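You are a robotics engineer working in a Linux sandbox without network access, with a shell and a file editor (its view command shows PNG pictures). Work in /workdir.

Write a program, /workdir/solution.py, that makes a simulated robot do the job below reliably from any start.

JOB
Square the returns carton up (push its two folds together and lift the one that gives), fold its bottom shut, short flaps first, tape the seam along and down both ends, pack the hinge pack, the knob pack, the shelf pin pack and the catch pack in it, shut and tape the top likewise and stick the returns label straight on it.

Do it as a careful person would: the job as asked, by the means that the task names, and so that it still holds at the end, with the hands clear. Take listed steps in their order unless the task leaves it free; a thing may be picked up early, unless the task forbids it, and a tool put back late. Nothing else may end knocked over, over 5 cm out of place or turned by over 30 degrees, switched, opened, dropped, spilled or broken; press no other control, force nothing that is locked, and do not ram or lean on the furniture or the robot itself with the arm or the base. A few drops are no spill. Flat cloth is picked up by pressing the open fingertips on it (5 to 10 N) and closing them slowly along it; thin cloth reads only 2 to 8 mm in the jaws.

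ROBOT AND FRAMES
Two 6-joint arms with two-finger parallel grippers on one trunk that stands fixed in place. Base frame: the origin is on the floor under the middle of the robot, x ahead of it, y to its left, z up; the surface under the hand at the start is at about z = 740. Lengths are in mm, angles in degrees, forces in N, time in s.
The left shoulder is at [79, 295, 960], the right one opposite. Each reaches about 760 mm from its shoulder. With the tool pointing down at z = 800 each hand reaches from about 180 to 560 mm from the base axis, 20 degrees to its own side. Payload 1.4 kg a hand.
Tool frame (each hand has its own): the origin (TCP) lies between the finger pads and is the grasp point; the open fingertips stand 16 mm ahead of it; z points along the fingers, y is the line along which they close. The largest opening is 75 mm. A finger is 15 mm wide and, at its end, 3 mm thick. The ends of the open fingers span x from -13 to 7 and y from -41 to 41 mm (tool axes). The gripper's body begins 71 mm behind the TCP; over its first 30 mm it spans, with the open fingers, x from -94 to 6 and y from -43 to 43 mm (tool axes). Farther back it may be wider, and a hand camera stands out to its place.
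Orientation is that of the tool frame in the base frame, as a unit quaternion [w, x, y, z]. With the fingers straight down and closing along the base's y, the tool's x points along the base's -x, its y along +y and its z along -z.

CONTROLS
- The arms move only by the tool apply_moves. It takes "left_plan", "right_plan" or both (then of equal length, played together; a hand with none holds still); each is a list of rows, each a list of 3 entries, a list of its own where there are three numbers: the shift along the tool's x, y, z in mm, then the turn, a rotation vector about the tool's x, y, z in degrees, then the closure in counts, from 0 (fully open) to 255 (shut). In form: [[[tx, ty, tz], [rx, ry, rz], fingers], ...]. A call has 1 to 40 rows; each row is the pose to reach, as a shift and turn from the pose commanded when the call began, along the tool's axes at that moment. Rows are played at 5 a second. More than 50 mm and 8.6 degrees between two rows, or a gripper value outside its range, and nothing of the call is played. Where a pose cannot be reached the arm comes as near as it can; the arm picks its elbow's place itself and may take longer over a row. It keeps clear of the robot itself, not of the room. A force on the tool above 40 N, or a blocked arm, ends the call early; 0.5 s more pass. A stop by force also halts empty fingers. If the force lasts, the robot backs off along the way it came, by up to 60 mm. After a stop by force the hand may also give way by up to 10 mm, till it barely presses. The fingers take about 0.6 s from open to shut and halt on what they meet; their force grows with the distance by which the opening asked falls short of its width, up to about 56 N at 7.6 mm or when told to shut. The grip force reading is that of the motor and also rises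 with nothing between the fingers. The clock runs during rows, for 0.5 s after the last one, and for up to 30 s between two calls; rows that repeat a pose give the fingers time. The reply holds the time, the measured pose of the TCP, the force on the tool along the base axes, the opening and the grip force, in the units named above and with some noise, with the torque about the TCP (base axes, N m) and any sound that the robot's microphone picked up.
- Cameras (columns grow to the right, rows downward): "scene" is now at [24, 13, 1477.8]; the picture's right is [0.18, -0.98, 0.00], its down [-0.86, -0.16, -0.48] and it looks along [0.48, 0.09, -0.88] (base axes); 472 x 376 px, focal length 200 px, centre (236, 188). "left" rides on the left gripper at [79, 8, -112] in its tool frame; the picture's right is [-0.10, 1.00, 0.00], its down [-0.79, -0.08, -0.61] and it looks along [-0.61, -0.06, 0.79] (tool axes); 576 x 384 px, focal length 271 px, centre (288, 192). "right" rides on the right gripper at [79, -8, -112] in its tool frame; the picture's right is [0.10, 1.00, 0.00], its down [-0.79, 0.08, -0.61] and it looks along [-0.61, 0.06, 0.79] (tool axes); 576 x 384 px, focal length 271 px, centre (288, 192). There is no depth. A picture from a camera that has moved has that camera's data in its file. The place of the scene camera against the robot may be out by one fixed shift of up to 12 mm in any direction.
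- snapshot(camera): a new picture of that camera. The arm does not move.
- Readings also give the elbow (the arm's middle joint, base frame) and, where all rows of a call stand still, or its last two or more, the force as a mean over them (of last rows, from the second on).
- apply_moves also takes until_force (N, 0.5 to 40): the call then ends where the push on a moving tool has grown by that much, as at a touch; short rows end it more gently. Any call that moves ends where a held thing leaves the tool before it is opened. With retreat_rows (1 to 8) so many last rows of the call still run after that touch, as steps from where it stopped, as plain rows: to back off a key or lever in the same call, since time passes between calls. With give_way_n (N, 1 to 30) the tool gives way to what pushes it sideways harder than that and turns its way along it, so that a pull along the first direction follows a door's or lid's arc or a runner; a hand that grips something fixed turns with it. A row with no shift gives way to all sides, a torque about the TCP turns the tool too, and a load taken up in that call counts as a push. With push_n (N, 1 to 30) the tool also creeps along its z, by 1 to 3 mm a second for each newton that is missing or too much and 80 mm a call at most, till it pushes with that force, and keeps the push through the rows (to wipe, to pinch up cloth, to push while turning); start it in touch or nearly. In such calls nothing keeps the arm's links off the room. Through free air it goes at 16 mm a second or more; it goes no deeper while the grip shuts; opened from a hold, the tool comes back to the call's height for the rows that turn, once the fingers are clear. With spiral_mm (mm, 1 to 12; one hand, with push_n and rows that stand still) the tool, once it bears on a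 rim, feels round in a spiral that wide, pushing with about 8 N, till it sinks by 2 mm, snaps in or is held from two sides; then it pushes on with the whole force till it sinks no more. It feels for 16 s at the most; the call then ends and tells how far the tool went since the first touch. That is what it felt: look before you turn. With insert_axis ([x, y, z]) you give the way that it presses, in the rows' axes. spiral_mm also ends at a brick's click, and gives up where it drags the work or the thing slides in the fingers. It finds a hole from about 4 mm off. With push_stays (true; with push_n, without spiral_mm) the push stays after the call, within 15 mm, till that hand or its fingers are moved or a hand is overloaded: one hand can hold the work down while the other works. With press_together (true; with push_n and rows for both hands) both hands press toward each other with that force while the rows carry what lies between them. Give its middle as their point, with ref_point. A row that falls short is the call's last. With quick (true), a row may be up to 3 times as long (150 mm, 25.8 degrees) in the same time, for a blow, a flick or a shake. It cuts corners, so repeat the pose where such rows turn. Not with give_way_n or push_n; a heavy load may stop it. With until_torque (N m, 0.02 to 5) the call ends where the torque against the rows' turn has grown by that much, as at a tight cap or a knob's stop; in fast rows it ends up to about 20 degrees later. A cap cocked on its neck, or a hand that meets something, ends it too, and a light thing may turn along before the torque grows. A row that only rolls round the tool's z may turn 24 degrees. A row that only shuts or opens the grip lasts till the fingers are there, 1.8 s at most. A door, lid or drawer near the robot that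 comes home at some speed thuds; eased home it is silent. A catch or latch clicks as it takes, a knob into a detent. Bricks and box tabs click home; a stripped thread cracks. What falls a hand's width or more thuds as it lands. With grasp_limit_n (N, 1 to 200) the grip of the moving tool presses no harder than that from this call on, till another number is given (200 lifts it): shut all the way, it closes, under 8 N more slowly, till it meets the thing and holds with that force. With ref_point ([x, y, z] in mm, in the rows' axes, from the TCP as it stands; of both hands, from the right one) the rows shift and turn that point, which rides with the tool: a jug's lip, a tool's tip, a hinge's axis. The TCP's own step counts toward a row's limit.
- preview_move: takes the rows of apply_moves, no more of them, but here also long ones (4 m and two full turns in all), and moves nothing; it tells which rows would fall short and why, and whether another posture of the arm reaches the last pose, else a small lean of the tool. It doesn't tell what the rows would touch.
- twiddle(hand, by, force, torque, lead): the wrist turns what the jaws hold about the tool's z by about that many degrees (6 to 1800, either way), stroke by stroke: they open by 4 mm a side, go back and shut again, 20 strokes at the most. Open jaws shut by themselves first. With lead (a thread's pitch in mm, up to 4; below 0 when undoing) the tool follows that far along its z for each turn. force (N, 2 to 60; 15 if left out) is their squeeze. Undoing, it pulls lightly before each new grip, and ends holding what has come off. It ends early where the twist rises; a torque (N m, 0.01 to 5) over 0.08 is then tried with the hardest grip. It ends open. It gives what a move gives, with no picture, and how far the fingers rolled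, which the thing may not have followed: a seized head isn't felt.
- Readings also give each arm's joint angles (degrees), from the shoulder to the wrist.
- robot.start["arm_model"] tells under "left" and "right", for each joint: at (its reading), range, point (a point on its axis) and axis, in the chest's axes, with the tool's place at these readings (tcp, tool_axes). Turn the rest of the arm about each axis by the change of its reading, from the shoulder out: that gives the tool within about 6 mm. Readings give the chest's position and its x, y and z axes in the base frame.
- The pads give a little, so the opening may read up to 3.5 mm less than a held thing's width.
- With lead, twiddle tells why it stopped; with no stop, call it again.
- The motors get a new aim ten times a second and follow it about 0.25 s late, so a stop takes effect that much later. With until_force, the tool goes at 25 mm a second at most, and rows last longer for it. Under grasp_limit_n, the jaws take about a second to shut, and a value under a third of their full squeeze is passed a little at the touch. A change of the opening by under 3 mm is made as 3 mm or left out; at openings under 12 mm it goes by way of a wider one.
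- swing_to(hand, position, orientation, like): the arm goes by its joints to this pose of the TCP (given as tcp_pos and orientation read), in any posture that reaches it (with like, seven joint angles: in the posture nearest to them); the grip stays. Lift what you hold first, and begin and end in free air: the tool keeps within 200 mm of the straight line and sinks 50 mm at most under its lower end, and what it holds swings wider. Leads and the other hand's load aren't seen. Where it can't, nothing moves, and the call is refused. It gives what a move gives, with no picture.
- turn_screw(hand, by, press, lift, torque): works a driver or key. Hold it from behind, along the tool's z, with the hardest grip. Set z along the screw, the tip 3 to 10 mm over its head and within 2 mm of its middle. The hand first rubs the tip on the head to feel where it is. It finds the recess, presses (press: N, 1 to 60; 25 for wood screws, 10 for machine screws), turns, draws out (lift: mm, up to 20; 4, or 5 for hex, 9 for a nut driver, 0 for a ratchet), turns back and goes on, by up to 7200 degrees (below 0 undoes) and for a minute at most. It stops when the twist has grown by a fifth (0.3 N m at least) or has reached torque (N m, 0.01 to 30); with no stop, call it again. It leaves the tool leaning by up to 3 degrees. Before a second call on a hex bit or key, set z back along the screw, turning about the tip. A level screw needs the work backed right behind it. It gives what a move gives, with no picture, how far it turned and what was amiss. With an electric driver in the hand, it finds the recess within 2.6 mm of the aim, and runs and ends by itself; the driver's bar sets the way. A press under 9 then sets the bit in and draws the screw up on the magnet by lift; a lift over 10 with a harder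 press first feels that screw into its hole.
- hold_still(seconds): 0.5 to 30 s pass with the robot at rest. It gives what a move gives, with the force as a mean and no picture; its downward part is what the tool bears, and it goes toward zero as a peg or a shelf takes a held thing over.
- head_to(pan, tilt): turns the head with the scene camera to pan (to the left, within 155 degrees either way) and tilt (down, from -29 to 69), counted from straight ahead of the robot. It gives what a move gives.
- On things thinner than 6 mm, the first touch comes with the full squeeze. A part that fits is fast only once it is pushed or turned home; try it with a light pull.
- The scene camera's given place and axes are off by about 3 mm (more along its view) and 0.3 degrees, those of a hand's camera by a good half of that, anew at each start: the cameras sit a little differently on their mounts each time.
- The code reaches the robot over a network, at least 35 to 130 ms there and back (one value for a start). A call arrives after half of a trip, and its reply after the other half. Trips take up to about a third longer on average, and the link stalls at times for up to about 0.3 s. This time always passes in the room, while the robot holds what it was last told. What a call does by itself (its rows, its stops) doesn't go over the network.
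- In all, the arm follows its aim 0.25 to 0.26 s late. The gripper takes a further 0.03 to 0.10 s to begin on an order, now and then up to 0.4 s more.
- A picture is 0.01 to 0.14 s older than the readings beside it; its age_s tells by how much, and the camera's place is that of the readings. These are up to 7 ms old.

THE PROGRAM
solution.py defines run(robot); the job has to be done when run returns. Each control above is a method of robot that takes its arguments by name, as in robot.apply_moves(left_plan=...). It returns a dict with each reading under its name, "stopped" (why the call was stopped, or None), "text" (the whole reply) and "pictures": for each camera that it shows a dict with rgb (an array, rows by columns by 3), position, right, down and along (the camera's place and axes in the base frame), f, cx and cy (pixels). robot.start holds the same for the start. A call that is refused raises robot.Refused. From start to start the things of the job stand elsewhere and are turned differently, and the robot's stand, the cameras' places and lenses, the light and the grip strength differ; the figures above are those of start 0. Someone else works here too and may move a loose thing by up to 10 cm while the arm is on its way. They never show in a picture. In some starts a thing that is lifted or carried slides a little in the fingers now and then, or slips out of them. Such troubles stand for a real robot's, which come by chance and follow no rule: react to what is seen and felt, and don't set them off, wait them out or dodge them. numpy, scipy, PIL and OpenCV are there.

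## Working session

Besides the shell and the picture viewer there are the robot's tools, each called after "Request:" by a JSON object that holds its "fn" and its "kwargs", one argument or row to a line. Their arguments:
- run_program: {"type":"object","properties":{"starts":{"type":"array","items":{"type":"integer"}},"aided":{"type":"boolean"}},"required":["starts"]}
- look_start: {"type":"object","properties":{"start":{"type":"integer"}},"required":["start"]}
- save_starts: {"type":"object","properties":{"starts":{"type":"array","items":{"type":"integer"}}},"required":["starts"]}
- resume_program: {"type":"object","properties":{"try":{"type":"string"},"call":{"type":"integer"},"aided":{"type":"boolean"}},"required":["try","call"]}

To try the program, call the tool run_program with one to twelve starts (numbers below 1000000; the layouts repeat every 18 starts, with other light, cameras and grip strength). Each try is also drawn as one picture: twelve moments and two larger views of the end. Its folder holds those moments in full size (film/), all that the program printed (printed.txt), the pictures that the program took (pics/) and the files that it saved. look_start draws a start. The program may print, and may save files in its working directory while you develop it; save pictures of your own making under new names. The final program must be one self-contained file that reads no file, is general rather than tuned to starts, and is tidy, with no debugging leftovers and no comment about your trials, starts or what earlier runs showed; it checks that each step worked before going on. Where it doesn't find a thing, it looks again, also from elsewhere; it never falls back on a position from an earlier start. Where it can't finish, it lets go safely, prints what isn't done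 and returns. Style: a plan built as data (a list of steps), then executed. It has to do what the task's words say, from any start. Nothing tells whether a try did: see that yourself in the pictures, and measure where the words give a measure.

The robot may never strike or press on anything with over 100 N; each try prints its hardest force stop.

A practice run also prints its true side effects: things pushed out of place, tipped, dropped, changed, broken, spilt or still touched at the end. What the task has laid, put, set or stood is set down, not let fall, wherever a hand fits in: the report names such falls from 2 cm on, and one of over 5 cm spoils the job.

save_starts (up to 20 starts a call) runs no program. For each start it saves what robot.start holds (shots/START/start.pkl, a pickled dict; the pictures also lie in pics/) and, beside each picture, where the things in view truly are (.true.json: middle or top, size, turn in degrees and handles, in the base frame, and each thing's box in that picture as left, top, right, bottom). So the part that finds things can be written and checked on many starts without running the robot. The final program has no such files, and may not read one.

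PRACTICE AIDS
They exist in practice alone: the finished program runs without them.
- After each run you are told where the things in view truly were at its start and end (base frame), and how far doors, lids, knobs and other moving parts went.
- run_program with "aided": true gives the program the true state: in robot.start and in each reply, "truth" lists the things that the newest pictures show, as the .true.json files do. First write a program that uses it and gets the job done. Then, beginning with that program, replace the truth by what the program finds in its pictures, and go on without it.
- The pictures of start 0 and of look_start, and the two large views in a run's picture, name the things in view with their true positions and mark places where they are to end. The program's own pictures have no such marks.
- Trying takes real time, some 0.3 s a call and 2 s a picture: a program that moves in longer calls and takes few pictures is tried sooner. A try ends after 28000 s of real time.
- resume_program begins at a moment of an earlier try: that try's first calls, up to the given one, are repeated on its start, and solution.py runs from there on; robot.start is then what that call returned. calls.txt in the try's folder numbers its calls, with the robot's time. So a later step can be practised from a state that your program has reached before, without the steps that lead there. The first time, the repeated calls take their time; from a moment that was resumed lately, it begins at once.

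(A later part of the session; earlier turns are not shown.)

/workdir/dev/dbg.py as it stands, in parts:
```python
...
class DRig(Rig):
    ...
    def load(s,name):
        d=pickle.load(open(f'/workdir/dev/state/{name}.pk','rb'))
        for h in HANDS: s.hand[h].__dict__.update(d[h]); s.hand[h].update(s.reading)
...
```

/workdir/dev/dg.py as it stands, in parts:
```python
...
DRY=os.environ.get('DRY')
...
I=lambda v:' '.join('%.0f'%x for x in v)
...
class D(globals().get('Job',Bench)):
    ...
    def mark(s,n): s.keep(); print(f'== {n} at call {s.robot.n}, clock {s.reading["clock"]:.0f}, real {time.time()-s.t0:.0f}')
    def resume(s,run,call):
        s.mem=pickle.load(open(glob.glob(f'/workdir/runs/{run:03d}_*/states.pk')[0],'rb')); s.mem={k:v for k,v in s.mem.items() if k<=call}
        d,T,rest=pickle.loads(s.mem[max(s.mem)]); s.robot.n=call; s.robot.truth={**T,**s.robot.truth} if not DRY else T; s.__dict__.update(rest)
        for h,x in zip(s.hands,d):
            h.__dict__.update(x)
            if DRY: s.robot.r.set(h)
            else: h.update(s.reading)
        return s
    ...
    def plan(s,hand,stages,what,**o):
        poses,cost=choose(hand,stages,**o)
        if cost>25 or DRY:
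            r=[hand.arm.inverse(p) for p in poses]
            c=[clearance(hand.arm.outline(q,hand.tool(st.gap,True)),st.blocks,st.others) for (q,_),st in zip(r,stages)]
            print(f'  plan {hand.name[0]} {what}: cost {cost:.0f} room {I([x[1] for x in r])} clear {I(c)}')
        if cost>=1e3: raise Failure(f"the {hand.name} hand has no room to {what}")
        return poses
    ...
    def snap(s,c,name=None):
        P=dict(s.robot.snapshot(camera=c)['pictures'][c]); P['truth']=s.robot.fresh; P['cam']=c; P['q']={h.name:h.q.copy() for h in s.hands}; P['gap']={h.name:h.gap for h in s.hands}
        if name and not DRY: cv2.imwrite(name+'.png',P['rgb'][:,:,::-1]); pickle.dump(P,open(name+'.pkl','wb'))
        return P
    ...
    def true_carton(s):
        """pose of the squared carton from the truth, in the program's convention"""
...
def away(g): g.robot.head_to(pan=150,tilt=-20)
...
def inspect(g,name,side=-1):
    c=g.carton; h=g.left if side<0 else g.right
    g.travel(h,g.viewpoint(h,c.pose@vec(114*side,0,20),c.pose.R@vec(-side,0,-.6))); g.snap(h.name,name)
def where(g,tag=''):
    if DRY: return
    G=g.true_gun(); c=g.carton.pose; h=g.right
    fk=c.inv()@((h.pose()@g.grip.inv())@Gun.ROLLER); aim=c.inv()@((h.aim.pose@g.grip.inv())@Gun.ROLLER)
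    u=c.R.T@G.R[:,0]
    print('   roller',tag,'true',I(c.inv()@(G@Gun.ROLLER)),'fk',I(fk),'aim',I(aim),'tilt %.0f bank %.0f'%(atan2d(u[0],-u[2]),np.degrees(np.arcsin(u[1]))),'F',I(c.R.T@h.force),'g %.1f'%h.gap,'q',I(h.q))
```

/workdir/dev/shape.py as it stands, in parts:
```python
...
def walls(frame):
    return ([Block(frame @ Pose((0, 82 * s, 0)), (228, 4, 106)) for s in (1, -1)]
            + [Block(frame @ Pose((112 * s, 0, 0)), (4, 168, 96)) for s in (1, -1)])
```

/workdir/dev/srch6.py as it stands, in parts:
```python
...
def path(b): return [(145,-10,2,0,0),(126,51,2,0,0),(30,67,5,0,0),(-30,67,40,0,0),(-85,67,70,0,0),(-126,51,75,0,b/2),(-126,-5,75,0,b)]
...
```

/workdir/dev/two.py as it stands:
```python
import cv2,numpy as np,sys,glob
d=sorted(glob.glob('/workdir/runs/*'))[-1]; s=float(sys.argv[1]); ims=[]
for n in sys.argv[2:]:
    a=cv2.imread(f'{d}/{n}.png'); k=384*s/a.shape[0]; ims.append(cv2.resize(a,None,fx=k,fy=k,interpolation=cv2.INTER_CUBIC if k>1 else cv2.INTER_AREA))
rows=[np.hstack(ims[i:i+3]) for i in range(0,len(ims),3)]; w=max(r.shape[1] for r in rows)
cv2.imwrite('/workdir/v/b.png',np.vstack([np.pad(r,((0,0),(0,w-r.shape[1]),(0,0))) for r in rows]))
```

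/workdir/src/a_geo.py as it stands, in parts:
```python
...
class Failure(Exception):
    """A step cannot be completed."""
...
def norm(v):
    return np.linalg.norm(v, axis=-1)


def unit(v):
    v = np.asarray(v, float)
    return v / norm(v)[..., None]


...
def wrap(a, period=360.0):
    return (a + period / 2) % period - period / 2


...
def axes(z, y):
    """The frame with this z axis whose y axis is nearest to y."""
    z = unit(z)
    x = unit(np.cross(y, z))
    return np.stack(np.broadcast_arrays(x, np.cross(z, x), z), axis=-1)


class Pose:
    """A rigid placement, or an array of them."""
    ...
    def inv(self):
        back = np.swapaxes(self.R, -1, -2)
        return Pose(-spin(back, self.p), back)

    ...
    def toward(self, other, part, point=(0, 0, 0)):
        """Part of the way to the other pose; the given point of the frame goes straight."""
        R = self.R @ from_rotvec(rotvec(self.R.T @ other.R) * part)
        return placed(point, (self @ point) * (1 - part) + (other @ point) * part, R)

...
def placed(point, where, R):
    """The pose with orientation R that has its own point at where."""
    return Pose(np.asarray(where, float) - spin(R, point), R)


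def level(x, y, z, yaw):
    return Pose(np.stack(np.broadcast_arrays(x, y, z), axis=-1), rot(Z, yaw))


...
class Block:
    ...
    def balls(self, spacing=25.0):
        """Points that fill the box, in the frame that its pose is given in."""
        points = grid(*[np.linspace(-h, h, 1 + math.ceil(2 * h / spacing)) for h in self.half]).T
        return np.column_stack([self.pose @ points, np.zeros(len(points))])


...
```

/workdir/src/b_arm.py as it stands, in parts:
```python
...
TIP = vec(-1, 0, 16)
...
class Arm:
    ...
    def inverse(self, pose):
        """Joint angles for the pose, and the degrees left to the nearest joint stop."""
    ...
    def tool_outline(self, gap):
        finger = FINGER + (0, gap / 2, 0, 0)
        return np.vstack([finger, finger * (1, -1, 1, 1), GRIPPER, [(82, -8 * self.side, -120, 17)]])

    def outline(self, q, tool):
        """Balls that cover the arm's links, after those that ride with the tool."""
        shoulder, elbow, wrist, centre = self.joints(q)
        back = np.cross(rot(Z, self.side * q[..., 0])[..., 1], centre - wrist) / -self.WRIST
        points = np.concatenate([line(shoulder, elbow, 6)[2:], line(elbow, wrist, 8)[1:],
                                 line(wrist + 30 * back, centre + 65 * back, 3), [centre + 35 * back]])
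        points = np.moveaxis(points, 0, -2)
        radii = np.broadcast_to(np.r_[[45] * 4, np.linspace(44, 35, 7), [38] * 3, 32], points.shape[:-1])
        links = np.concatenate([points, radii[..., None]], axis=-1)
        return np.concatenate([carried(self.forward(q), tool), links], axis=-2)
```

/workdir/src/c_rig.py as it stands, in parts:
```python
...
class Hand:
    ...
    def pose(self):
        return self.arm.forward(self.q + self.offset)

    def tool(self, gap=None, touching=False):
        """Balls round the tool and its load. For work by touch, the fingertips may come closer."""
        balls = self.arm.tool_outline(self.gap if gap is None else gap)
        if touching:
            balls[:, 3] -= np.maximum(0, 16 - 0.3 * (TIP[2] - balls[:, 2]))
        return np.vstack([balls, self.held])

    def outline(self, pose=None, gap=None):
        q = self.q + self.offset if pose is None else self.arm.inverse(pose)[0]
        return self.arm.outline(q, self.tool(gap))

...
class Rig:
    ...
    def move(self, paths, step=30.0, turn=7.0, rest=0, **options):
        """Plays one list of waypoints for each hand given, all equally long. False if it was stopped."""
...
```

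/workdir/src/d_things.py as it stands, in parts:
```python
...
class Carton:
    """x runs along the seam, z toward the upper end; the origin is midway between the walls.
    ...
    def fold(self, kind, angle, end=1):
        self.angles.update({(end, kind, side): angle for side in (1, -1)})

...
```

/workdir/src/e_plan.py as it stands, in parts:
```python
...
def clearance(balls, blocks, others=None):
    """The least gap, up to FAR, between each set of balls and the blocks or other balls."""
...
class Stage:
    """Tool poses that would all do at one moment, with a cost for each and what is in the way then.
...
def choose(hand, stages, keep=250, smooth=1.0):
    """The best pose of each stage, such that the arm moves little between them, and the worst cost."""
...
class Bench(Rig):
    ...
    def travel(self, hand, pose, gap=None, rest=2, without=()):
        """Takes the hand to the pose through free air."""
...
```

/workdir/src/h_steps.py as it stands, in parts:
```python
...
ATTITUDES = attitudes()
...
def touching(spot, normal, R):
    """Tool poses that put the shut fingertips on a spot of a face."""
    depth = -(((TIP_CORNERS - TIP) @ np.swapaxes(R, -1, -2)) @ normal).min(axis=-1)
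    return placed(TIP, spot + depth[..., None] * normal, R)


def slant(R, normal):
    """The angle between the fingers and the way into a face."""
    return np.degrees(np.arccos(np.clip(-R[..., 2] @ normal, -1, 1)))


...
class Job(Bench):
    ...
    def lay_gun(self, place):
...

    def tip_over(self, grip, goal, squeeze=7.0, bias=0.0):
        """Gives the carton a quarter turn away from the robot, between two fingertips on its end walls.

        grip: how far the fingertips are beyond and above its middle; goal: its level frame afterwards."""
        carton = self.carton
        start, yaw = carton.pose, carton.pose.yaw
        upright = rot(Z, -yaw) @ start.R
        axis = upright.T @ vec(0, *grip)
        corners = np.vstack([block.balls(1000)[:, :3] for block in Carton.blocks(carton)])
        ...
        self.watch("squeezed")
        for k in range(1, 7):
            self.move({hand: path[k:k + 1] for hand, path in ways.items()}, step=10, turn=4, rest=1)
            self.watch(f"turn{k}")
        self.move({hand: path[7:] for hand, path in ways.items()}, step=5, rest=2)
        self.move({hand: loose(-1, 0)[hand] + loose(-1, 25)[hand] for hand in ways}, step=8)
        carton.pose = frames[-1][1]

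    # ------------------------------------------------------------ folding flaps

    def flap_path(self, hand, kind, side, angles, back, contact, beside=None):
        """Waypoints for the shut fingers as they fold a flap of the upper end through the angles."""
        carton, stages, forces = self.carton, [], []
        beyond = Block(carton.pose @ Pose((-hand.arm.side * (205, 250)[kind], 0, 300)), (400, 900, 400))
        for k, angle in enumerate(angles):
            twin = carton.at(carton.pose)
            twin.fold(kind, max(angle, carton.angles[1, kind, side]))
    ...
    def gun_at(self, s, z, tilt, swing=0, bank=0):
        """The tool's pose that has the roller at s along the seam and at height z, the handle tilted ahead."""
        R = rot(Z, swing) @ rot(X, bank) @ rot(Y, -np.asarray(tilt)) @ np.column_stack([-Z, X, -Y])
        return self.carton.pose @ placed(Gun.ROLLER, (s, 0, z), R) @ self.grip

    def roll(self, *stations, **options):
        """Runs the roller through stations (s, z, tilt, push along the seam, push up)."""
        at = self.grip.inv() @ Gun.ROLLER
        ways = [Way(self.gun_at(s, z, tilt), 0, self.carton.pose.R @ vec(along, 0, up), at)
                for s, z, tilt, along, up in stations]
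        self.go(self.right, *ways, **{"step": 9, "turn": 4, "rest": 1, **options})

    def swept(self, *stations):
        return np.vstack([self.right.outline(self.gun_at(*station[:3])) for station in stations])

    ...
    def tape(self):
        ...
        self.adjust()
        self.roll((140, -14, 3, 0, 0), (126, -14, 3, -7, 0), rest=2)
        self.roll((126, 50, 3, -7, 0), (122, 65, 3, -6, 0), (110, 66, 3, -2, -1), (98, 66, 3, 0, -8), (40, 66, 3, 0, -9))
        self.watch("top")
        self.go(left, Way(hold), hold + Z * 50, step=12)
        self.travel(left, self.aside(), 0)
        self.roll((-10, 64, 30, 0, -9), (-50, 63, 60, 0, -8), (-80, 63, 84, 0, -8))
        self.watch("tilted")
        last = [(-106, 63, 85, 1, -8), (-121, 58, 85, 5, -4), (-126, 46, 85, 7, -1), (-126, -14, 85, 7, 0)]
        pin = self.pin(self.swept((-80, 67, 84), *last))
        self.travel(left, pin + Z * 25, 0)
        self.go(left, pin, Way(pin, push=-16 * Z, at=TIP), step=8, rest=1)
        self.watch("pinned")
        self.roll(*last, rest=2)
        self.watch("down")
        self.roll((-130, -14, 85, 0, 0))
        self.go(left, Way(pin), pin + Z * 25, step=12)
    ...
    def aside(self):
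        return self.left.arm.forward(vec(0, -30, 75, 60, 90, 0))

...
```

```bash
cd /workdir; cat > /tmp/t2.py <<'EOF'
import sys; sys.path[:0]=['/workdir/dev']
import os; os.environ['DRY']='1'
from dg import *
out,qr,qrs=pickle.load(open('/workdir/runs/070_start5/prev.pk','rb'))
L,R=Arm('left'),Arm('right')
print(qr,qrs)
def parts(a,q,gap):
    o=a.outline(q,a.tool_outline(gap)); n=len(o)-15; nf=2*len(FINGER)
    return dict(fing=o[:nf],body=o[nf:nf+20],motor=o[nf+20:nf+25],cam=o[nf+25:n],upper=o[n:n+4],fore=o[n+4:n+11],wrist=o[n+11:])
rows=[]
for q,t in out:
    bad='8 (row' in t or ', 8' in t.split('(')[0] or 'to 8' in t.split('(')[0]
    if 'other arm' not in t and 'every' not in t: continue
    if 'other arm' in t and not bad: continue
    A,B=parts(L,q,0),parts(R,qr,22)
    d={(a,b):(norm(A[a][:,None,:3]-B[b][None,:,:3])-A[a][:,None,3]-B[b][None,:,3]).min() for a in A for b in B}
    k=min(d,key=d.get); m=re.search(r'short by ([\d.]+)',t)
    rows.append((k,d[k],bad,float(m.group(1)) if m and t.split('(')[0].strip().endswith('row 8') else -1))
import collections
G=collections.defaultdict(list)
for k,d,b,s in rows: G[k].append((d,b,s))
for k,v in G.items(): print(k,' '.join(('%.0f%s'%(d,'X' if b else '')) for d,b,s in sorted(v)))
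EOF
python3 /tmp/t2.py
```

```text
[ 71.8  51.5  80.6 -38.6 160.7 -79.8] [ 72.   52.   80.3 -42.1 160.6 -76.2]
('upper', 'wrist') 6 6 6 6 6 6 6 7 8 8 8 8 8 8 8 8 8 8X 9 9 9 9 9 9 9 10 10 10 11 11 11 11 12 12 12 13 13 13 13 13 14 14 14 14 15 15 15 15 15 15 16 17 17 17 18 18 18 18 19 19 19 19 19 19 20 20 20 20 20 21 21 22 22 22 22 23 23X 24 24 25X 25 25 25 25 26 26 27 27 27X 27 27 28 28 28 28 28 29 29 29 29 30 30X 30 30 31 31 31 32 32X 32 33X 33 33 33 33 34 34 34 34 35 36 36 36 36 36 36 36 37 37 37 37X 37 37 38X 38 38 39 39 39 39 40 40 41 43 46 47 50 60 62 66 76 80
('fore', 'fore') 8X 9X 9X 12X 13X 14X 24X 27X 30X 37X 39X
('fing', 'fing') 9 9X 11 27 32 38
('body', 'fore') 11X 27X
('body', 'cam') 13X 37
('cam', 'fore') 9X 10X 14X 14X 16X 17X 19X 19 22X 23X 23X 25X 26X 27X 36 37 53 60
('cam', 'upper') 6 13X 20 23X 26 28X 30 31X 38 39 44 46
('fore', 'wrist') 7 8 9 12 13 19
('fing', 'upper') 23X 26X 28 30X 30X
('cam', 'fing') 8 10 10 11 12 13 14 19 26 34
('cam', 'cam') 7X 9X 10 12X 24 29 32 41
('body', 'fing') 18 25 29 34
('motor', 'fing') 25
('body', 'upper') 8X 18 20X 22 28X
('fing', 'cam') 11 21
('motor', 'upper') 8X
('fore', 'upper') 16X 20X 29
('motor', 'fore') 15X 18X 35X
('cam', 'body') 6 30
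('fing', 'fore') 12X 16X 16X 29
('cam', 'wrist') 5
('motor', 'cam') 11
```

```bash
cd /workdir; cat >> /tmp/t2.py <<'EOF'
print()
D_=[];B_=[]
for q,t in out:
    bad='8 (row' in t or ', 8' in t.split('(')[0] or 'to 8' in t.split('(')[0]
    if 'other arm' not in t and 'every' not in t or 'other arm' in t and not bad: continue
    A,B=L.outline(q,L.tool_outline(0)),R.outline(qr,R.tool_outline(22))
    d=norm(A[:,None,:3]-B[None,:,:3])-A[:,None,3]-B[None,:,3]; n=len(A)-15
    m=np.zeros((16,16)); m[0,0]=d[:n,:n].min(); m[0,1:]=d[:n,n:].min(0); m[1:,0]=d[n:,:n].min(1); m[1:,1:]=d[n:,n:]
    D_.append(m);B_.append(bad)
D_=np.array(D_);B_=np.array(B_); res=[]
for p in itertools.product((0,6),(0,10,20),(0,10,20,30),(10,20,30),(0,10,20),(-10,0)):
    e=np.r_[p[0],np.linspace(p[1],p[2],4),np.linspace(p[3],p[4],7),[p[5]]*4]
    c=(D_-e[:,None]-e).min((1,2)); res.append((3*((c>4)&B_).sum()+((c<4)&~B_).sum(),((c>4)&B_).sum(),((c<4)&~B_).sum(),p,c[B_].max()))
for r in sorted(res)[:8]: print(r)
EOF
python3 /tmp/t2.py | tail -8
```

```text
(np.int64(46), np.int64(4), np.int64(34), (6, 0, 0, 30, 10, -10), np.float64(25.669629316130212))
(np.int64(46), np.int64(4), np.int64(34), (6, 10, 0, 30, 10, -10), np.float64(25.669629316130212))
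(np.int64(48), np.int64(4), np.int64(36), (6, 0, 10, 30, 10, -10), np.float64(25.669629316130212))
(np.int64(48), np.int64(4), np.int64(36), (6, 10, 10, 30, 10, -10), np.float64(25.669629316130212))
(np.int64(49), np.int64(11), np.int64(16), (0, 0, 0, 30, 10, -10), np.float64(31.669629316130212))
(np.int64(49), np.int64(11), np.int64(16), (0, 0, 10, 30, 10, -10), np.float64(31.669629316130212))
(np.int64(49), np.int64(11), np.int64(16), (0, 10, 0, 30, 10, -10), np.float64(31.669629316130212))
(np.int64(49), np.int64(11), np.int64(16), (0, 10, 10, 30, 10, -10), np.float64(31.669629316130212))
```

```bash
cd /workdir; sed -i 's/np.linspace(44, 35, 7), \[38\] \* 3, 32\]/np.linspace(72, 45, 7), [34] * 3, 30]/' src/b_arm.py
cat > solution.py <<'EOF'
import sys; sys.path.insert(0,'/workdir/dev')
from dg import *
def run(robot):
    g=D(robot,5).resume(69,162); L,R=g.hands; c=g.carton
    w=D.watch
    def watch(s,tag): w(s,tag); where(s)
    D.watch=watch
    left,right,self=L,R,g
    last = [(-106, 63, 85, 1, -8), (-121, 60, 85, 4, -4), (-126, 46, 85, 7, -1), (-126, -14, 85, 7, 0)]
    pin = self.pin(self.swept((-80, 67, 84), *last)); print(c.pose.inv()@(pin@TIP),pin.R[:,2],L.arm.inverse(pin))
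    self.travel(left, pin + Z * 25, 0)
    self.go(left, pin, Way(pin, push=-16 * Z, at=TIP), step=8, rest=1)
    self.watch("pinned"); g.mark('pinned')
    for st in last:
        self.roll(st, rest=1); where(g,st)
    self.watch("down"); g.mark('down')
    self.roll((-130, -14, 85, 0, 0))
    self.go(left, Way(pin), pin + Z * 25, step=12)
    self.travel(left, self.aside())
    self.roll((-140, -14, 55, 0, 0), (-175, 10, 40, 0, 0), (-175, 100, 30, 0, 0), step=15, turn=6)
    self.watch("cut"); g.mark('cut')
    c.pose=g.true_carton(); g.travel(R,g.gun_at(200,120,0)); inspect(g,'l0'); g.snap('scene','s0'); g.mark('seen'); away(g)
EOF
./dr
```

```text
  plan l hold the carton: cost 1 room 41 clear 16
[ -5.  -40.   59.2] [ 0.4 -0.3 -0.9] (array([54.5, 34.6, 69.6, 47. , 98.9, 42.7]), np.float64(40.76511516785158))
== pinned at call 164, clock 8, real 2
== down at call 168, clock 14, real 2
== cut at call 172, clock 27, real 2
  plan l look: cost 0 room 19 clear 40
== seen at call 176, clock 37, real 2
```

Request:
{"fn": "resume_program", "kwargs": {
  "try": "069_start5",
  "call": 162,
  "aided": true
}}

```text
start 5: the program ran to its end; ended at 355 s after 26 calls; force stops 0; side effects: rc gun is still touched; picture: runs/071_start5/film.png
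truly, at the start (base frame, mm): returns carton middle [393.0, -97.0, 742.0], turned -90.0 degrees; hinge pack middle [292.0, 218.0, 760.0], turned 31.0 degrees; returns carton inside top [346.0, -97.0, 823.0], turned -90.0 degrees; knob pack middle [344.0, 339.0, 759.0], turned 170.0 degrees; shelf pin pack middle [500.0, 291.0, 755.0], turned 85.0 degrees; catch pack middle [422.0, 123.0, 757.0], turned 173.0 degrees; returns label middle [558.0, 144.0, 815.0], turned -94.0 degrees; returns carton left bottom flap middle [304.0, -67.0, 748.0], turned to 0.0 degrees (shut 90.0, open 0.0); returns carton front bottom flap middle [300.0, -97.0, 742.0], turned to 0.0 degrees (shut 90.0, open 0.0); returns carton left wall middle [394.0, -67.0, 748.0], turned to 2.0 degrees (shut 90.0, open 0.0); returns carton back bottom flap middle [299.0, -257.0, 751.0], turned to 0.0 degrees (shut 90.0, open 0.0); returns carton back wall middle [393.0, -257.0, 751.0], turned to 178.0 degrees (shut 90.0, open 0.0); returns carton left top flap middle [483.0, -67.0, 748.0], turned to 0.0 degrees (shut 90.0, open 0.0); returns carton front top flap middle [487.0, -97.0, 742.0], turned to 0.0 degrees (shut 90.0, open 0.0); returns carton back top flap middle [487.0, -257.0, 751.0], turned to 0.0 degrees (shut 90.0, open 0.0); label feeder middle [583.0, 142.0, 777.0], turned -94.0 degrees
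truly, at the end (base frame, mm): returns carton middle [319.0, -132.0, 874.0], turned -85.0 degrees; hinge pack middle [292.0, 218.0, 760.0], turned 31.0 degrees; catch pack middle [422.0, 123.0, 757.0], turned 173.0 degrees; returns label middle [558.0, 144.0, 815.0], turned -94.0 degrees; red tape gun middle [426.0, -375.0, 1138.0], turned -96.0 degrees; returns carton left wall middle [390.0, -14.0, 874.0], turned to 89.6 degrees (shut 90.0, open 0.0); returns carton left bottom flap middle [394.0, -54.0, 923.0], turned to 90.0 degrees (shut 90.0, open 0.0); returns carton left top flap middle [390.0, -15.0, 784.0], turned to 1.3 degrees (shut 90.0, open 0.0); returns carton back bottom flap middle [441.0, -122.0, 927.0], turned to 90.2 degrees (shut 90.0, open 0.0); returns carton front bottom flap middle [359.0, -128.0, 927.0], turned to 90.3 degrees (shut 90.0, open 0.0); returns carton back wall middle [482.0, -118.0, 874.0], turned to 90.4 degrees (shut 90.0, open 0.0); label feeder middle [583.0, 142.0, 777.0], turned -94.0 degrees; returns carton back top flap middle [480.0, -118.0, 780.0], turned to 1.9 degrees (shut 90.0, open 0.0); returns carton front top flap middle [319.0, -132.0, 780.0], turned to -0.2 degrees (shut 90.0, open 0.0)
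truly, parts that move: returns carton left bottom flap turns from 90 (shut) to 0 (open) degrees: 0 at the start, 0 to 90 on the way, 90 at the end; returns carton front bottom flap turns from 90 (shut) to 0 (open) degrees: 0 at the start, 0 to 90.3 on the way, 90.3 at the end; returns carton left wall turns from 90 (shut) to 0 (open) degrees: 2 at the start, 2 to 89.6 on the way, 89.6 at the end; returns carton back bottom flap turns from 90 (shut) to 0 (open) degrees: 0 at the start, 0 to 90.3 on the way, 90.2 at the end; returns carton back wall turns from 90 (shut) to 0 (open) degrees: 178 at the start, 90.4 to 178 on the way, 90.4 at the end; returns carton left top flap turns from 90 (shut) to 0 (open) degrees: 0 at the start, 0 to 1.3 on the way, 1.3 at the end; returns carton front top flap turns from 90 (shut) to 0 (open) degrees: 0 at the start, -0.2 to 0 on the way, -0.2 at the end; returns carton back top flap turns from 90 (shut) to 0 (open) degrees: 0 at the start, 0 to 1.9 on the way, 1.9 at the end
```

```bash
cd /workdir; ./lg
```

```text
/workdir/runs/071_start5
[ -5.  -40.   59.2] [ 0.4 -0.3 -0.9] (array([54.5, 34.6, 69.6, 47. , 98.9, 42.7]), np.float64(40.76511516785158))
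   ## 165 pinned mid 399 -126 874 yaw -85 z 0 0 100 dz 0 lw 89.6 F -1 2 20 | 0 -2 3 bb=90 Fb=90 lb=90
   roller  true -84 1 66 fk -81 -0 53 aim -80 -0 63 tilt 84 bank 0 F 2 0 3 g 21.9 q 72 52 81 -39 161 -80
== pinned at call 166, clock 320, real 21
    TEXT 167 ['heard: rip'] 
   roller (-106, 63, 85, 1, -8) true -110 3 65 fk -106 1 53 aim -106 -0 63 tilt 85 bank 0 F 2 0 2 g 21.9 q 73 58 70 -37 162 -83
   roller (-121, 60, 85, 4, -4) true -126 -2 50 fk -121 -2 41 aim -121 -0 60 tilt 81 bank -1 F 6 -2 -2 g 21.9 q 73 62 63 -34 164 -80
   roller (-126, 46, 85, 7, -1) true -127 -3 46 fk -120 -5 39 aim -126 -0 46 tilt 84 bank -1 F 1 -1 -4 g 21.9 q 73 64 61 -34 164 -83
    TEXT 173 ['heard: rip'] 
   roller (-126, -14, 85, 7, 0) true -126 -2 1 fk -119 -3 -9 aim -126 -0 -14 tilt 88 bank -1 F 2 -3 -0 g 21.9 q 73 71 60 -38 164 -84
   ## 175 down mid 398 -126 874 yaw -86 z 0 0 100 dz 0 lw 89.6 F -2 2 18 | -3 -2 -0 bb=90 Fb=90
   roller  true -126 -2 1 fk -119 -3 -9 aim -126 -0 -14 tilt 88 bank -1 F 2 -3 -0 g 21.9 q 73 71 60 -38 164 -84
== down at call 176, clock 328, real 37
    TEXT 180 ['heard: snap'] 
   (walls unseen)
   ## 181 cut mid 401 -124 874 yaw -85 z 0 0 100 dz 0 lw None F -1 -0 1 | -0 0 -6 bb=90 Fb=90
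   roller  true -178 -1 101 fk -176 2 99 aim -175 0 100 tilt 31 bank 1 F -0 -0 -6 g 21.9 q 69 29 66 8 155 -19
== cut at call 182, clock 342, real 57
   (walls unseen)
== seen at call 187, clock 352, real 74
```

```bash
cd /workdir; python3 dev/two.py 1.6 l0 s0
```

```text
(no output)
```

View /workdir/v/b.png

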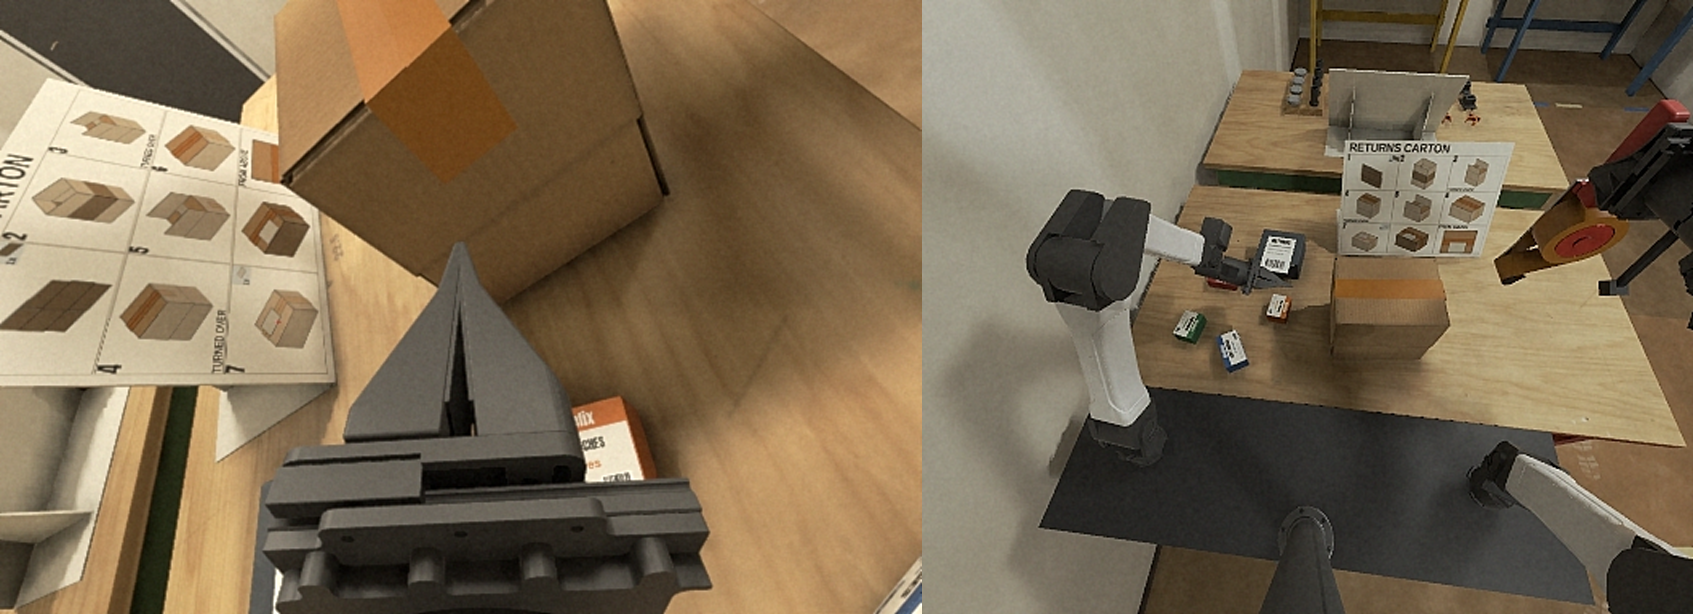

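```bash
cd /workdir; python3 - <<'EOF'
s=open('src/h_steps.py').read()
a=s.index("    def tip_over("); b=s.index("    # ------------------------------------------------------------ folding flaps")
new='''    def turn_over(self, goal, squeeze=12.0):
        """Turns the carton over about its seam's direction, squeezed between the fingertips on its end walls.

        The left hand's two spread fingertips turn it; the right hand's shut ones are the pivot."""
        left, right, carton = self.left, self.right, self.carton
        start, axis, gap = carton.pose, vec(0, 0, -14), 66
        first, last = start @ axis, goal.p + Z * 14
        frames = []
        for angle, part, height in ((0, 0, first[2]), (0, 0, first[2] + 25), (30, 0.2, 915), (60, 0.4, 915),
                                    (90, 0.6, 915), (120, 0.8, 915), (150, 1, 900), (180, 1, 860), (180, 1, last[2])):
            where = vec(*(first + (last - first) * part)[:2], height)
            frames.append(placed(axis, where, rot(Z, start.yaw + wrap(goal.yaw - start.yaw) * part) @ rot(X, -angle)))
        scenes = [self.blocks("carton") + carton.at(frame).blocks() for frame in frames]

        def stages(sign, R, cost, gap, rigid, others=None):
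            for k, (frame, blocks) in enumerate(zip(frames, scenes)):
                out, turned = sign * frame.R[:, 0], (frame.R if rigid else rot(Z, frame.yaw)) @ R
                yield Stage(touching(frame @ (axis + X * sign * 114), out, turned), cost, blocks, gap, others,
                            shifts=[out * 25] * (k in (0, len(frames) - 1)))

        lean = np.arange(-45, 46, 5)
        drives = [choose(left, list(stages(-1, rot(X, roll) @ axes(X, Y) @ rot(Y, lean), lean ** 2 / 100, gap, True)))
                  for roll in range(0, 360, 15)]
        drive, cost = min(drives, key=lambda option: option[1])
        if cost >= 1e3:
            raise Failure("the left hand has no room to turn the carton over")
        R = rot(Z, -start.yaw) @ ATTITUDES
        R = R[slant(R, X) < 55]
        pivot = self.plan(right, list(stages(1, R, slant(R, X) ** 2 / 100, 0, False)), "turn the carton over", smooth=6)
        paths = {hand: [Way(pose, gap, -sign * squeeze * frame.R[:, 0], TIP) for pose, frame in zip(poses, frames)]
                 for hand, poses, gap, sign in ((left, drive, gap, -1), (right, pivot, 0, 1))}

        def loose(index, *offs):
            return {hand: [Way(path[index].pose - unit(path[index].push) * off, at=TIP) for off in offs]
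                    for hand, path in paths.items()}

        for hand, ways in loose(0, 25).items():
            self.travel(hand, ways[0].pose, paths[hand][0].gap, rest=0)
        self.move(loose(0, 10), rest=2)
        self.move({hand: loose(0, 0)[hand] + path[:1] for hand, path in paths.items()}, step=6, rest=2)
        self.watch("squeezed")
        for k in range(1, len(frames)):
            self.move({hand: path[k:k + 1] for hand, path in paths.items()}, step=10, turn=5, rest=1)
            self.watch(f"turn{k}")
        self.move(loose(-1, 0, 25), step=8)
        self.things["carton"] = Carton(goal)
        self.carton.fold(Carton.SHORT, 90, -1)
        self.carton.fold(Carton.LONG, 90, -1)

'''
s=s[:a]+new+s[b:]
s=s.replace("last = [(-106, 63, 85, 1, -8), (-121, 58, 85, 5, -4), (-126, 46, 85, 7, -1), (-126, -14, 85, 7, 0)]","last = [(-106, 63, 85, 1, -8), (-121, 60, 85, 4, -4), (-126, 46, 85, 7, -1), (-126, -20, 85, 7, 0)]")
open('src/h_steps.py','w').write(s)
EOF
cat > solution.py <<'EOF'
import sys; sys.path.insert(0,'/workdir/dev')
from dg import *
def run(robot):
    g=D(robot,5).resume(71,187); L,R=g.hands; c=g.carton
    c.fold(0,90); c.fold(1,90)
    g.grip=g.WORK_GRIP; g.lay_gun(level(343,-651,769,22)); g.mark('laid'); c.pose=g.true_carton()
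    t=time.time(); g.turn_over(level(420,-130,795,-86)); print(time.time()-t); g.watch('over'); g.mark('over'); away(g)
EOF
./dr
```

```text
== laid at call 193, clock 12, real 0Traceback (most recent call last):
  File "/workdir/./dr", line 24, in <module>
    os.chdir(tempfile.mkdtemp()); solution.run(Dry(int(sys.argv[1]) if len(sys.argv)>1 else 5))
                                  ~~~~~~~~~~~~^^^^^^^^^^^^^^^^^^^^^^^^^^^^^^^^^^^^^^^^^^^^^^^^^
  File "/workdir/solution.py", line 7, in run
    t=time.time(); g.turn_over(level(420,-130,795,-86)); print(time.time()-t); g.watch('over'); g.mark('over'); away(g)
                   ~~~~~~~~~~~^^^^^^^^^^^^^^^^^^^^^^^^^
  File "/workdir/src/h_steps.py", line 203, in turn_over
    raise Failure("the left hand has no room to turn the carton over")
a_geo.Failure: the left hand has no room to turn the carton over
```

```bash
cd /workdir; cat dev/why.py | head -30; cat > /tmp/t3.py <<'EOF'
import os,sys,runpy
os.environ['DRY']='1'; sys.path[:0]=['/workdir/dev','/workdir']
Dry=runpy.run_path('/workdir/dr',run_name='x')['Dry']
from dg import *
import h_steps
g=D(Dry(5),5).resume(71,187); L,R=g.hands; c=g.carton
c.fold(0,90); c.fold(1,90); g.grip=g.WORK_GRIP; g.lay_gun(level(343,-651,769,22))
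old=h_steps.choose
def ch(hand,stages,**o):
    poses,cost=old(hand,stages,**o); r=[hand.arm.inverse(p) for p in poses]
    cl=[clearance(hand.arm.outline(q,hand.tool(st.gap,True)),st.blocks,st.others) for (q,_),st in zip(r,stages)]
    print('%5.0f'%cost,'room',I([x[1] for x in r]),'| clear',I(cl),'| q6',I([x[0][5] for x in r]),'| lean',I([slant(p.R,-c.pose.R[:,0]) for p in poses])); return poses,cost
h_steps.choose=ch
g.turn_over(level(*eval(sys.argv[1]),795,-86))
EOF
python3 /tmp/t3.py 420,-130 2>&1 | head -24
```

```text
import os,sys; os.environ['DRY']='1'
from dg import *
def why(hand,q,things,gap=0,n=4):
    b=hand.arm.outline(np.array(q,float)+hand.offset,hand.tool(gap)); out=[]
    for name,bl in [('fix%d'%i,[f]) for i,f in enumerate(FIXTURES)]+[(k,t.blocks()) for k,t in things.items()]:
        G=np.array([x.gaps(b) for x in bl]); i,j=np.unravel_index(G.argmin(),G.shape); out.append((round(G.min()),name,int(i),int(j-len(b)),I(b[j])))
    print(sorted(out)[:n])
if __name__=='__main__':
    run,call,h=int(sys.argv[1]),int(sys.argv[2]),sys.argv[3]
    mem=pickle.load(open(glob.glob(f'/workdir/runs/{run:03d}_*/states.pk')[0],'rb')); d,T,rest=pickle.loads(mem[max(k for k in mem if k<=call)])
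    H=Hand.__new__(Hand); H.__dict__.update(d[h=='r']); why(H,H.q,rest['things'],H.gap); print(H.arm.outline(H.q,H.tool())[-6:],H.arm.joints(H.q))
 1117 room 29 20 22 18 13 8 -4 -10 -9 | clear 11 16 16 16 16 16 16 16 13 | q6 -17 -9 20 53 90 110 122 128 127 | lean 10 5 5 5 6 14 29 40 45
 1101 room 24 16 24 19 17 10 3 -7 -6 | clear 14 16 16 16 16 16 16 16 11 | q6 -29 -23 5 36 71 101 115 125 124 | lean 10 5 5 5 6 9 29 40 45
 1116 room 16 22 26 21 18 13 8 -4 -2 | clear 16 16 16 16 16 16 16 16 3 | q6 -41 -41 -9 20 53 90 110 122 120 | lean 10 10 5 5 6 6 14 29 44
 1145 room 20 20 25 24 19 16 9 4 3 | clear 16 16 16 16 16 16 16 15 1 | q6 -57 -56 -23 5 36 71 101 114 115 | lean 20 15 5 5 6 6 9 34 44
 1144 room 12 15 20 26 21 17 12 8 9 | clear 16 16 16 16 16 16 16 13 -2 | q6 -68 -68 -37 -10 20 53 90 110 107 | lean 30 25 5 5 5 6 6 14 44
 2326 room -12 -4 22 25 23 19 16 3 -2 | clear 16 13 16 16 16 16 16 16 -16 | q6 -79 -79 -54 -23 5 36 71 103 105 | lean 20 25 10 5 5 6 6 4 1
 1202 room -6 -2 12 20 25 21 17 10 6 | clear 16 16 16 16 16 16 16 15 -2 | q6 -90 -90 -66 -37 -10 20 53 90 90 | lean 20 20 10 5 5 6 6 11 11
 1121 room -2 2 4 23 26 23 18 11 11 | clear 16 16 16 16 16 16 16 16 2 | q6 -113 -113 -79 -54 -24 4 36 64 64 | lean 10 10 20 10 5 5 6 11 11
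 1101 room -9 -7 2 12 21 25 19 10 10 | clear 16 16 16 16 16 16 16 16 8 | q6 -125 -125 -90 -66 -37 -10 7 25 25 | lean 5 5 15 10 5 5 11 16 16
 1235 room -19 -17 5 4 24 27 22 16 16 | clear 5 16 16 16 16 16 16 16 5 | q6 -135 -135 -113 -79 -54 -24 4 23 23 | lean 0 0 10 19 9 5 6 11 11
 1489 room -41 -32 -7 2 13 34 29 21 26 | clear 10 16 16 16 16 16 16 16 10 | q6 -159 -150 -125 -90 -66 -42 -26 -16 -32 | lean 5 0 5 16 9 9 15 21 31
 1138 room -13 -13 -7 5 4 24 34 27 33 | clear 16 16 16 16 16 16 16 16 11 | q6 131 131 125 -113 -79 -54 -36 -24 -35 | lean 45 45 45 11 14 9 15 20 30
 1131 room -12 -12 -11 -4 3 14 31 29 40 | clear 16 16 16 16 16 16 16 16 11 | q6 130 130 129 122 -90 -66 -43 -26 -39 | lean 45 45 45 40 16 9 9 15 30
 1133 room -9 -9 -12 -11 5 3 21 34 47 | clear 16 16 16 16 16 16 16 16 12 | q6 127 127 130 129 -113 -78 -54 -36 -45 | lean 45 45 45 40 11 9 9 15 30
 1126 room -4 -4 -11 -10 -3 4 11 31 39 | clear 16 16 16 16 16 16 16 16 12 | q6 122 122 129 128 121 -90 -66 -46 -52 | lean 40 40 45 45 41 16 9 14 29
 1129 room 2 2 -9 -11 -10 4 4 24 23 | clear 16 16 16 16 16 16 16 16 12 | q6 116 116 127 129 128 -114 -79 -58 -60 | lean 35 35 40 45 41 11 24 19 29
 1122 room 10 10 -4 -11 -10 -2 3 8 7 | clear 16 16 16 16 16 16 16 16 3 | q6 108 108 122 129 128 120 -90 -68 -69 | lean 40 35 35 45 45 41 16 19 34
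 1178 room -5 1 1 -9 -11 -9 4 -8 -15 | clear 16 16 16 16 16 16 16 16 14 | q6 109 103 117 127 129 127 -114 -79 -79 | lean 5 5 25 40 45 41 11 14 29
 1363 room 7 8 9 -4 -10 -9 -2 -0 -29 | clear 16 16 16 16 16 16 16 16 6 | q6 90 90 109 122 128 127 120 -90 -90 | lean 15 10 20 35 45 46 41 21 29
 2260 room 13 12 7 2 -8 -10 -9 4 -2 | clear 16 16 16 16 16 16 16 16 -13 | q6 65 71 101 116 126 128 127 -114 -114 | lean 10 5 10 25 40 45 41 11 11
 2703 room 13 17 11 9 -4 -10 -8 -2 -2 | clear 16 16 16 16 16 16 16 16 -35 | q6 53 53 90 109 122 128 126 120 120 | lean 5 5 5 20 35 45 46 41 41
 2309 room 16 20 17 8 3 -8 -10 -4 -9 | clear 16 16 16 16 16 16 16 16 -7 | q6 36 36 71 100 115 126 128 122 127 | lean 5 5 5 14 34 40 45 46 41
 2269 room 18 22 18 12 9 -3 -9 -8 -8 | clear 16 16 16 16 16 16 16 16 -5 | q6 20 20 53 90 109 121 127 126 126 | lean 5 5 5 6 19 34 45 46 46
 2167 room 25 22 20 17 9 3 -7 -10 -10 | clear 16 16 16 16 16 16 16 16 5 | q6 -4 5 36 71 101 115 125 128 128 | lean 10 5 5 6 9 29 40 45 45
```

```bash
cd /workdir; python3 - <<'EOF'
s=open('src/h_steps.py').read()
a=s.index("    def turn_over("); b=s.index("    # ------------------------------------------------------------ folding flaps")
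new='''    def quarter_turn(self, goal, squeeze=12.0):
        """Lifts the carton between the fingertips on its end walls and sets it down at the goal, a quarter turn on.

        The left hand's two spread fingertips turn it; the right hand's shut ones are the pivot."""
        left, right, carton = self.left, self.right, self.carton
        start, axis, gap = carton.pose, vec(0, 0, -8), 50
        corners = start.inv() @ np.vstack([block.balls(1000)[:, :3] for block in carton.blocks()])
        frames = []
        for part, air in ((0, 0), (0, 18), (0.25, 18), (0.5, 18), (0.75, 20), (1, 25), (1, 0)):
            frame = start.toward(goal, part, axis)
            frames.append(frame + Z * (TABLE + air - (frame @ corners)[:, 2].min()) * (air > 0))
        scenes = [self.blocks("carton") + carton.at(frame).blocks() for frame in frames]

        def stages(sign, R, cost, gap, rigid):
            for k, (frame, blocks) in enumerate(zip(frames, scenes)):
                out, turned = sign * frame.R[:, 0], (frame.R if rigid else rot(Z, frame.yaw)) @ R
                yield Stage(touching(frame @ (axis + X * sign * 114), out, turned), cost, blocks, gap,
                            shifts=[out * 25] * (k in (0, len(frames) - 1)))

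        lean = np.arange(-45, 46, 5)
        drives = [choose(left, list(stages(-1, rot(X, roll) @ axes(X, Y) @ rot(Y, lean), lean ** 2 / 100, gap, True)))
                  for roll in range(0, 360, 15)]
        drive, cost = min(drives, key=lambda option: option[1])
        if cost >= 1e3:
            raise Failure("the left hand has no room to turn the carton over")
        R = rot(Z, -start.yaw) @ ATTITUDES
        R = R[slant(R, X) < 55]
        pivot = self.plan(right, list(stages(1, R, slant(R, X) ** 2 / 100, 0, False)), "turn the carton over", smooth=6)
        paths = {hand: [Way(pose, gap, -sign * squeeze * frame.R[:, 0], TIP) for pose, frame in zip(poses, frames)]
                 for hand, poses, gap, sign in ((left, drive, gap, -1), (right, pivot, 0, 1))}

        def loose(index, *offs):
            return {hand: [Way(path[index].pose - unit(path[index].push) * off, at=TIP) for off in offs]
                    for hand, path in paths.items()}

        for hand, ways in loose(0, 25).items():
            self.travel(hand, ways[0].pose, paths[hand][0].gap, rest=0)
        self.move(loose(0, 10), rest=2)
        self.move({hand: loose(0, 0)[hand] + path[:1] for hand, path in paths.items()}, step=6, rest=2)
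        self.watch("squeezed")
        for k in range(1, len(frames)):
            self.move({hand: path[k:k + 1] for hand, path in paths.items()}, step=10, turn=5, rest=1)
            self.watch(f"turn{k}")
        self.move(loose(-1, 0, 25), step=8)
        carton.pose = goal

'''
s=s[:a]+new+s[b:]
open('src/h_steps.py','w').write(s)
EOF
sed -i '$d' /tmp/t3.py; cat >> /tmp/t3.py <<'EOF'
for goal in (level(*eval(sys.argv[1]),824,-86)@Pose(R=rot(X,-90)),level(*eval(sys.argv[2]),795,-86)@Pose(R=rot(X,-180))):
    g.quarter_turn(goal); print('----')
EOF
python3 /tmp/t3.py 420,-170 420,-130 2>&1 | awk '$1<60 || /plan|--|Fail/'
```

```text
   59 room 29 20 24 22 19 11 8 | clear 16 16 16 16 16 16 3 | q6 -17 -9 13 37 63 90 90 | lean 10 5 5 6 6 11 11
    4 room 26 16 27 24 22 16 16 | clear 16 16 16 16 16 16 14 | q6 -29 -23 -2 21 45 67 67 | lean 10 5 5 6 6 11 11
    2 room 18 22 25 26 24 18 18 | clear 16 16 16 16 16 16 16 | q6 -41 -41 -16 6 29 47 47 | lean 10 10 5 5 6 11 11
    4 room 21 20 21 28 26 21 21 | clear 16 16 16 16 16 16 14 | q6 -57 -56 -30 -9 14 29 29 | lean 20 15 5 5 6 11 11
   15 room 14 15 25 35 31 25 26 | clear 15 16 16 16 16 16 13 | q6 -68 -68 -47 -29 -16 -7 -15 | lean 30 25 10 10 15 21 26
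   38 room 19 22 20 19 7 8 9 | clear 16 16 16 16 16 16 16 | q6 20 20 45 71 97 110 109 | lean 5 5 5 6 1 19 39
  plan r turn the carton over: cost 7 room 19 19 20 20 21 21 21 clear 16 16 16 16 16 16 16
----
   51 room 17 20 35 32 25 17 19 | clear 16 16 16 16 16 16 3 | q6 -56 -56 -39 -23 -18 -21 -32 | lean 20 20 15 15 20 25 30
   44 room 10 10 24 37 31 23 26 | clear 12 16 16 16 16 16 4 | q6 -67 -67 -49 -34 -26 -25 -32 | lean 30 25 15 15 20 25 30
  plan r turn the carton over: cost 10 room 21 20 21 20 19 19 19 clear 16 16 16 16 16 16 16
----
```

```bash
cd /workdir; cat > solution.py <<'EOF'
import sys; sys.path.insert(0,'/workdir/dev')
from dg import *
def run(robot):
    g=D(robot,5).resume(71,187); L,R=g.hands; c=g.carton
    c.fold(0,90); c.fold(1,90)
    g.grip=g.WORK_GRIP; g.lay_gun(level(343,-651,769,22)); g.mark('laid'); c.pose=g.true_carton()
    def watch(s,tag):
        if DRY: return
        P=s.true_carton(); s.carton.pose,old=P,s.carton.pose
        print('   ##',s.robot.n,tag,'mid',I(P.p),'yaw %.0f'%P.yaw,'z',I(P.R[:,2]*100),'x',I(P.R[:,0]*100),'F',I(L.force),'|',I(R.force),'L',I(P.inv()@(L.pose()@TIP)),'R',I(P.inv()@(R.pose()@TIP)))
    D.watch=watch
    g.quarter_turn(level(420,-170,824,-86)@Pose(R=rot(X,-90))); g.watch('lying'); g.mark('lying')
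    g.quarter_turn(level(420,-160,795,-86)@Pose(R=rot(X,-180))); g.watch('over'); g.mark('over')
    away(g)
EOF
./dr
```

```text
== laid at call 193, clock 12, real 0
  plan r turn the carton over: cost 7 room 19 19 20 20 21 21 21 clear 16 16 16 16 16 16 16
== lying at call 205, clock 38, real 3
  plan r turn the carton over: cost 8 room 20 20 20 20 20 20 20 clear 16 16 16 16 16 16 16
== over at call 216, clock 61, real 7
```

Request:
{"fn": "resume_program", "kwargs": {
  "try": "071_start5",
  "call": 187,
  "aided": true
}}

```text
start 5: the program ran to its end; ended at 426 s after 47 calls; force stops 0; side effects: none; picture: runs/072_start5/film.png
truly, at the start (base frame, mm): returns carton middle [393.0, -97.0, 742.0], turned -90.0 degrees; hinge pack middle [292.0, 218.0, 760.0], turned 31.0 degrees; returns carton inside top [346.0, -97.0, 823.0], turned -90.0 degrees; knob pack middle [344.0, 339.0, 759.0], turned 170.0 degrees; shelf pin pack middle [500.0, 291.0, 755.0], turned 85.0 degrees; catch pack middle [422.0, 123.0, 757.0], turned 173.0 degrees; returns label middle [558.0, 144.0, 815.0], turned -94.0 degrees; returns carton left bottom flap middle [304.0, -67.0, 748.0], turned to 0.0 degrees (shut 90.0, open 0.0); returns carton front bottom flap middle [300.0, -97.0, 742.0], turned to 0.0 degrees (shut 90.0, open 0.0); returns carton left wall middle [394.0, -67.0, 748.0], turned to 2.0 degrees (shut 90.0, open 0.0); returns carton back bottom flap middle [299.0, -257.0, 751.0], turned to 0.0 degrees (shut 90.0, open 0.0); returns carton back wall middle [393.0, -257.0, 751.0], turned to 178.0 degrees (shut 90.0, open 0.0); returns carton left top flap middle [483.0, -67.0, 748.0], turned to 0.0 degrees (shut 90.0, open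 0.0); returns carton front top flap middle [487.0, -97.0, 742.0], turned to 0.0 degrees (shut 90.0, open 0.0); returns carton back top flap middle [487.0, -257.0, 751.0], turned to 0.0 degrees (shut 90.0, open 0.0); label feeder middle [583.0, 142.0, 777.0], turned -94.0 degrees
truly, at the end (base frame, mm): returns carton middle [478.0, -151.0, 795.0], turned -87.0 degrees; returns carton right wall middle [402.0, -267.0, 795.0], turned to 89.6 degrees (shut 90.0, open 0.0); returns carton right top flap middle [403.0, -267.0, 885.0], turned to 0.0 degrees (shut 90.0, open 0.0); returns carton right bottom flap middle [400.0, -227.0, 746.0], turned to 89.9 degrees (shut 90.0, open 0.0); returns carton front bottom flap middle [437.0, -153.0, 742.0], turned to 90.2 degrees (shut 90.0, open 0.0); returns carton back wall middle [315.0, -161.0, 795.0], turned to 90.4 degrees (shut 90.0, open 0.0); returns carton back top flap middle [316.0, -161.0, 889.0], turned to 1.3 degrees (shut 90.0, open 0.0); carton leaflet middle [745.0, -219.0, 873.0], turned -85.0 degrees
truly, parts that move: returns carton left bottom flap turns from 90 (shut) to 0 (open) degrees: 0 at the start, 0 to 90 on the way, 89.9 at the end; returns carton front bottom flap turns from 90 (shut) to 0 (open) degrees: 0 at the start, 0 to 90.3 on the way, 90.2 at the end; returns carton left wall turns from 90 (shut) to 0 (open) degrees: 2 at the start, 2 to 89.6 on the way, 89.6 at the end; returns carton back bottom flap turns from 90 (shut) to 0 (open) degrees: 0 at the start, 0 to 90.3 on the way, 90.2 at the end; returns carton back wall turns from 90 (shut) to 0 (open) degrees: 178 at the start, 90.4 to 178 on the way, 90.4 at the end; returns carton left top flap turns from 90 (shut) to 0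 (open) degrees: 0 at the start, 0 to 1.3 on the way, 1.3 at the end; returns carton front top flap turns from 90 (shut) to 0 (open) degrees: 0 at the start, -0.2 to 0 on the way, -0.2 at the end; returns carton back top flap turns from 90 (shut) to 0 (open) degrees: 0 at the start, 0 to 1.3 on the way, 1.3 at the end
```

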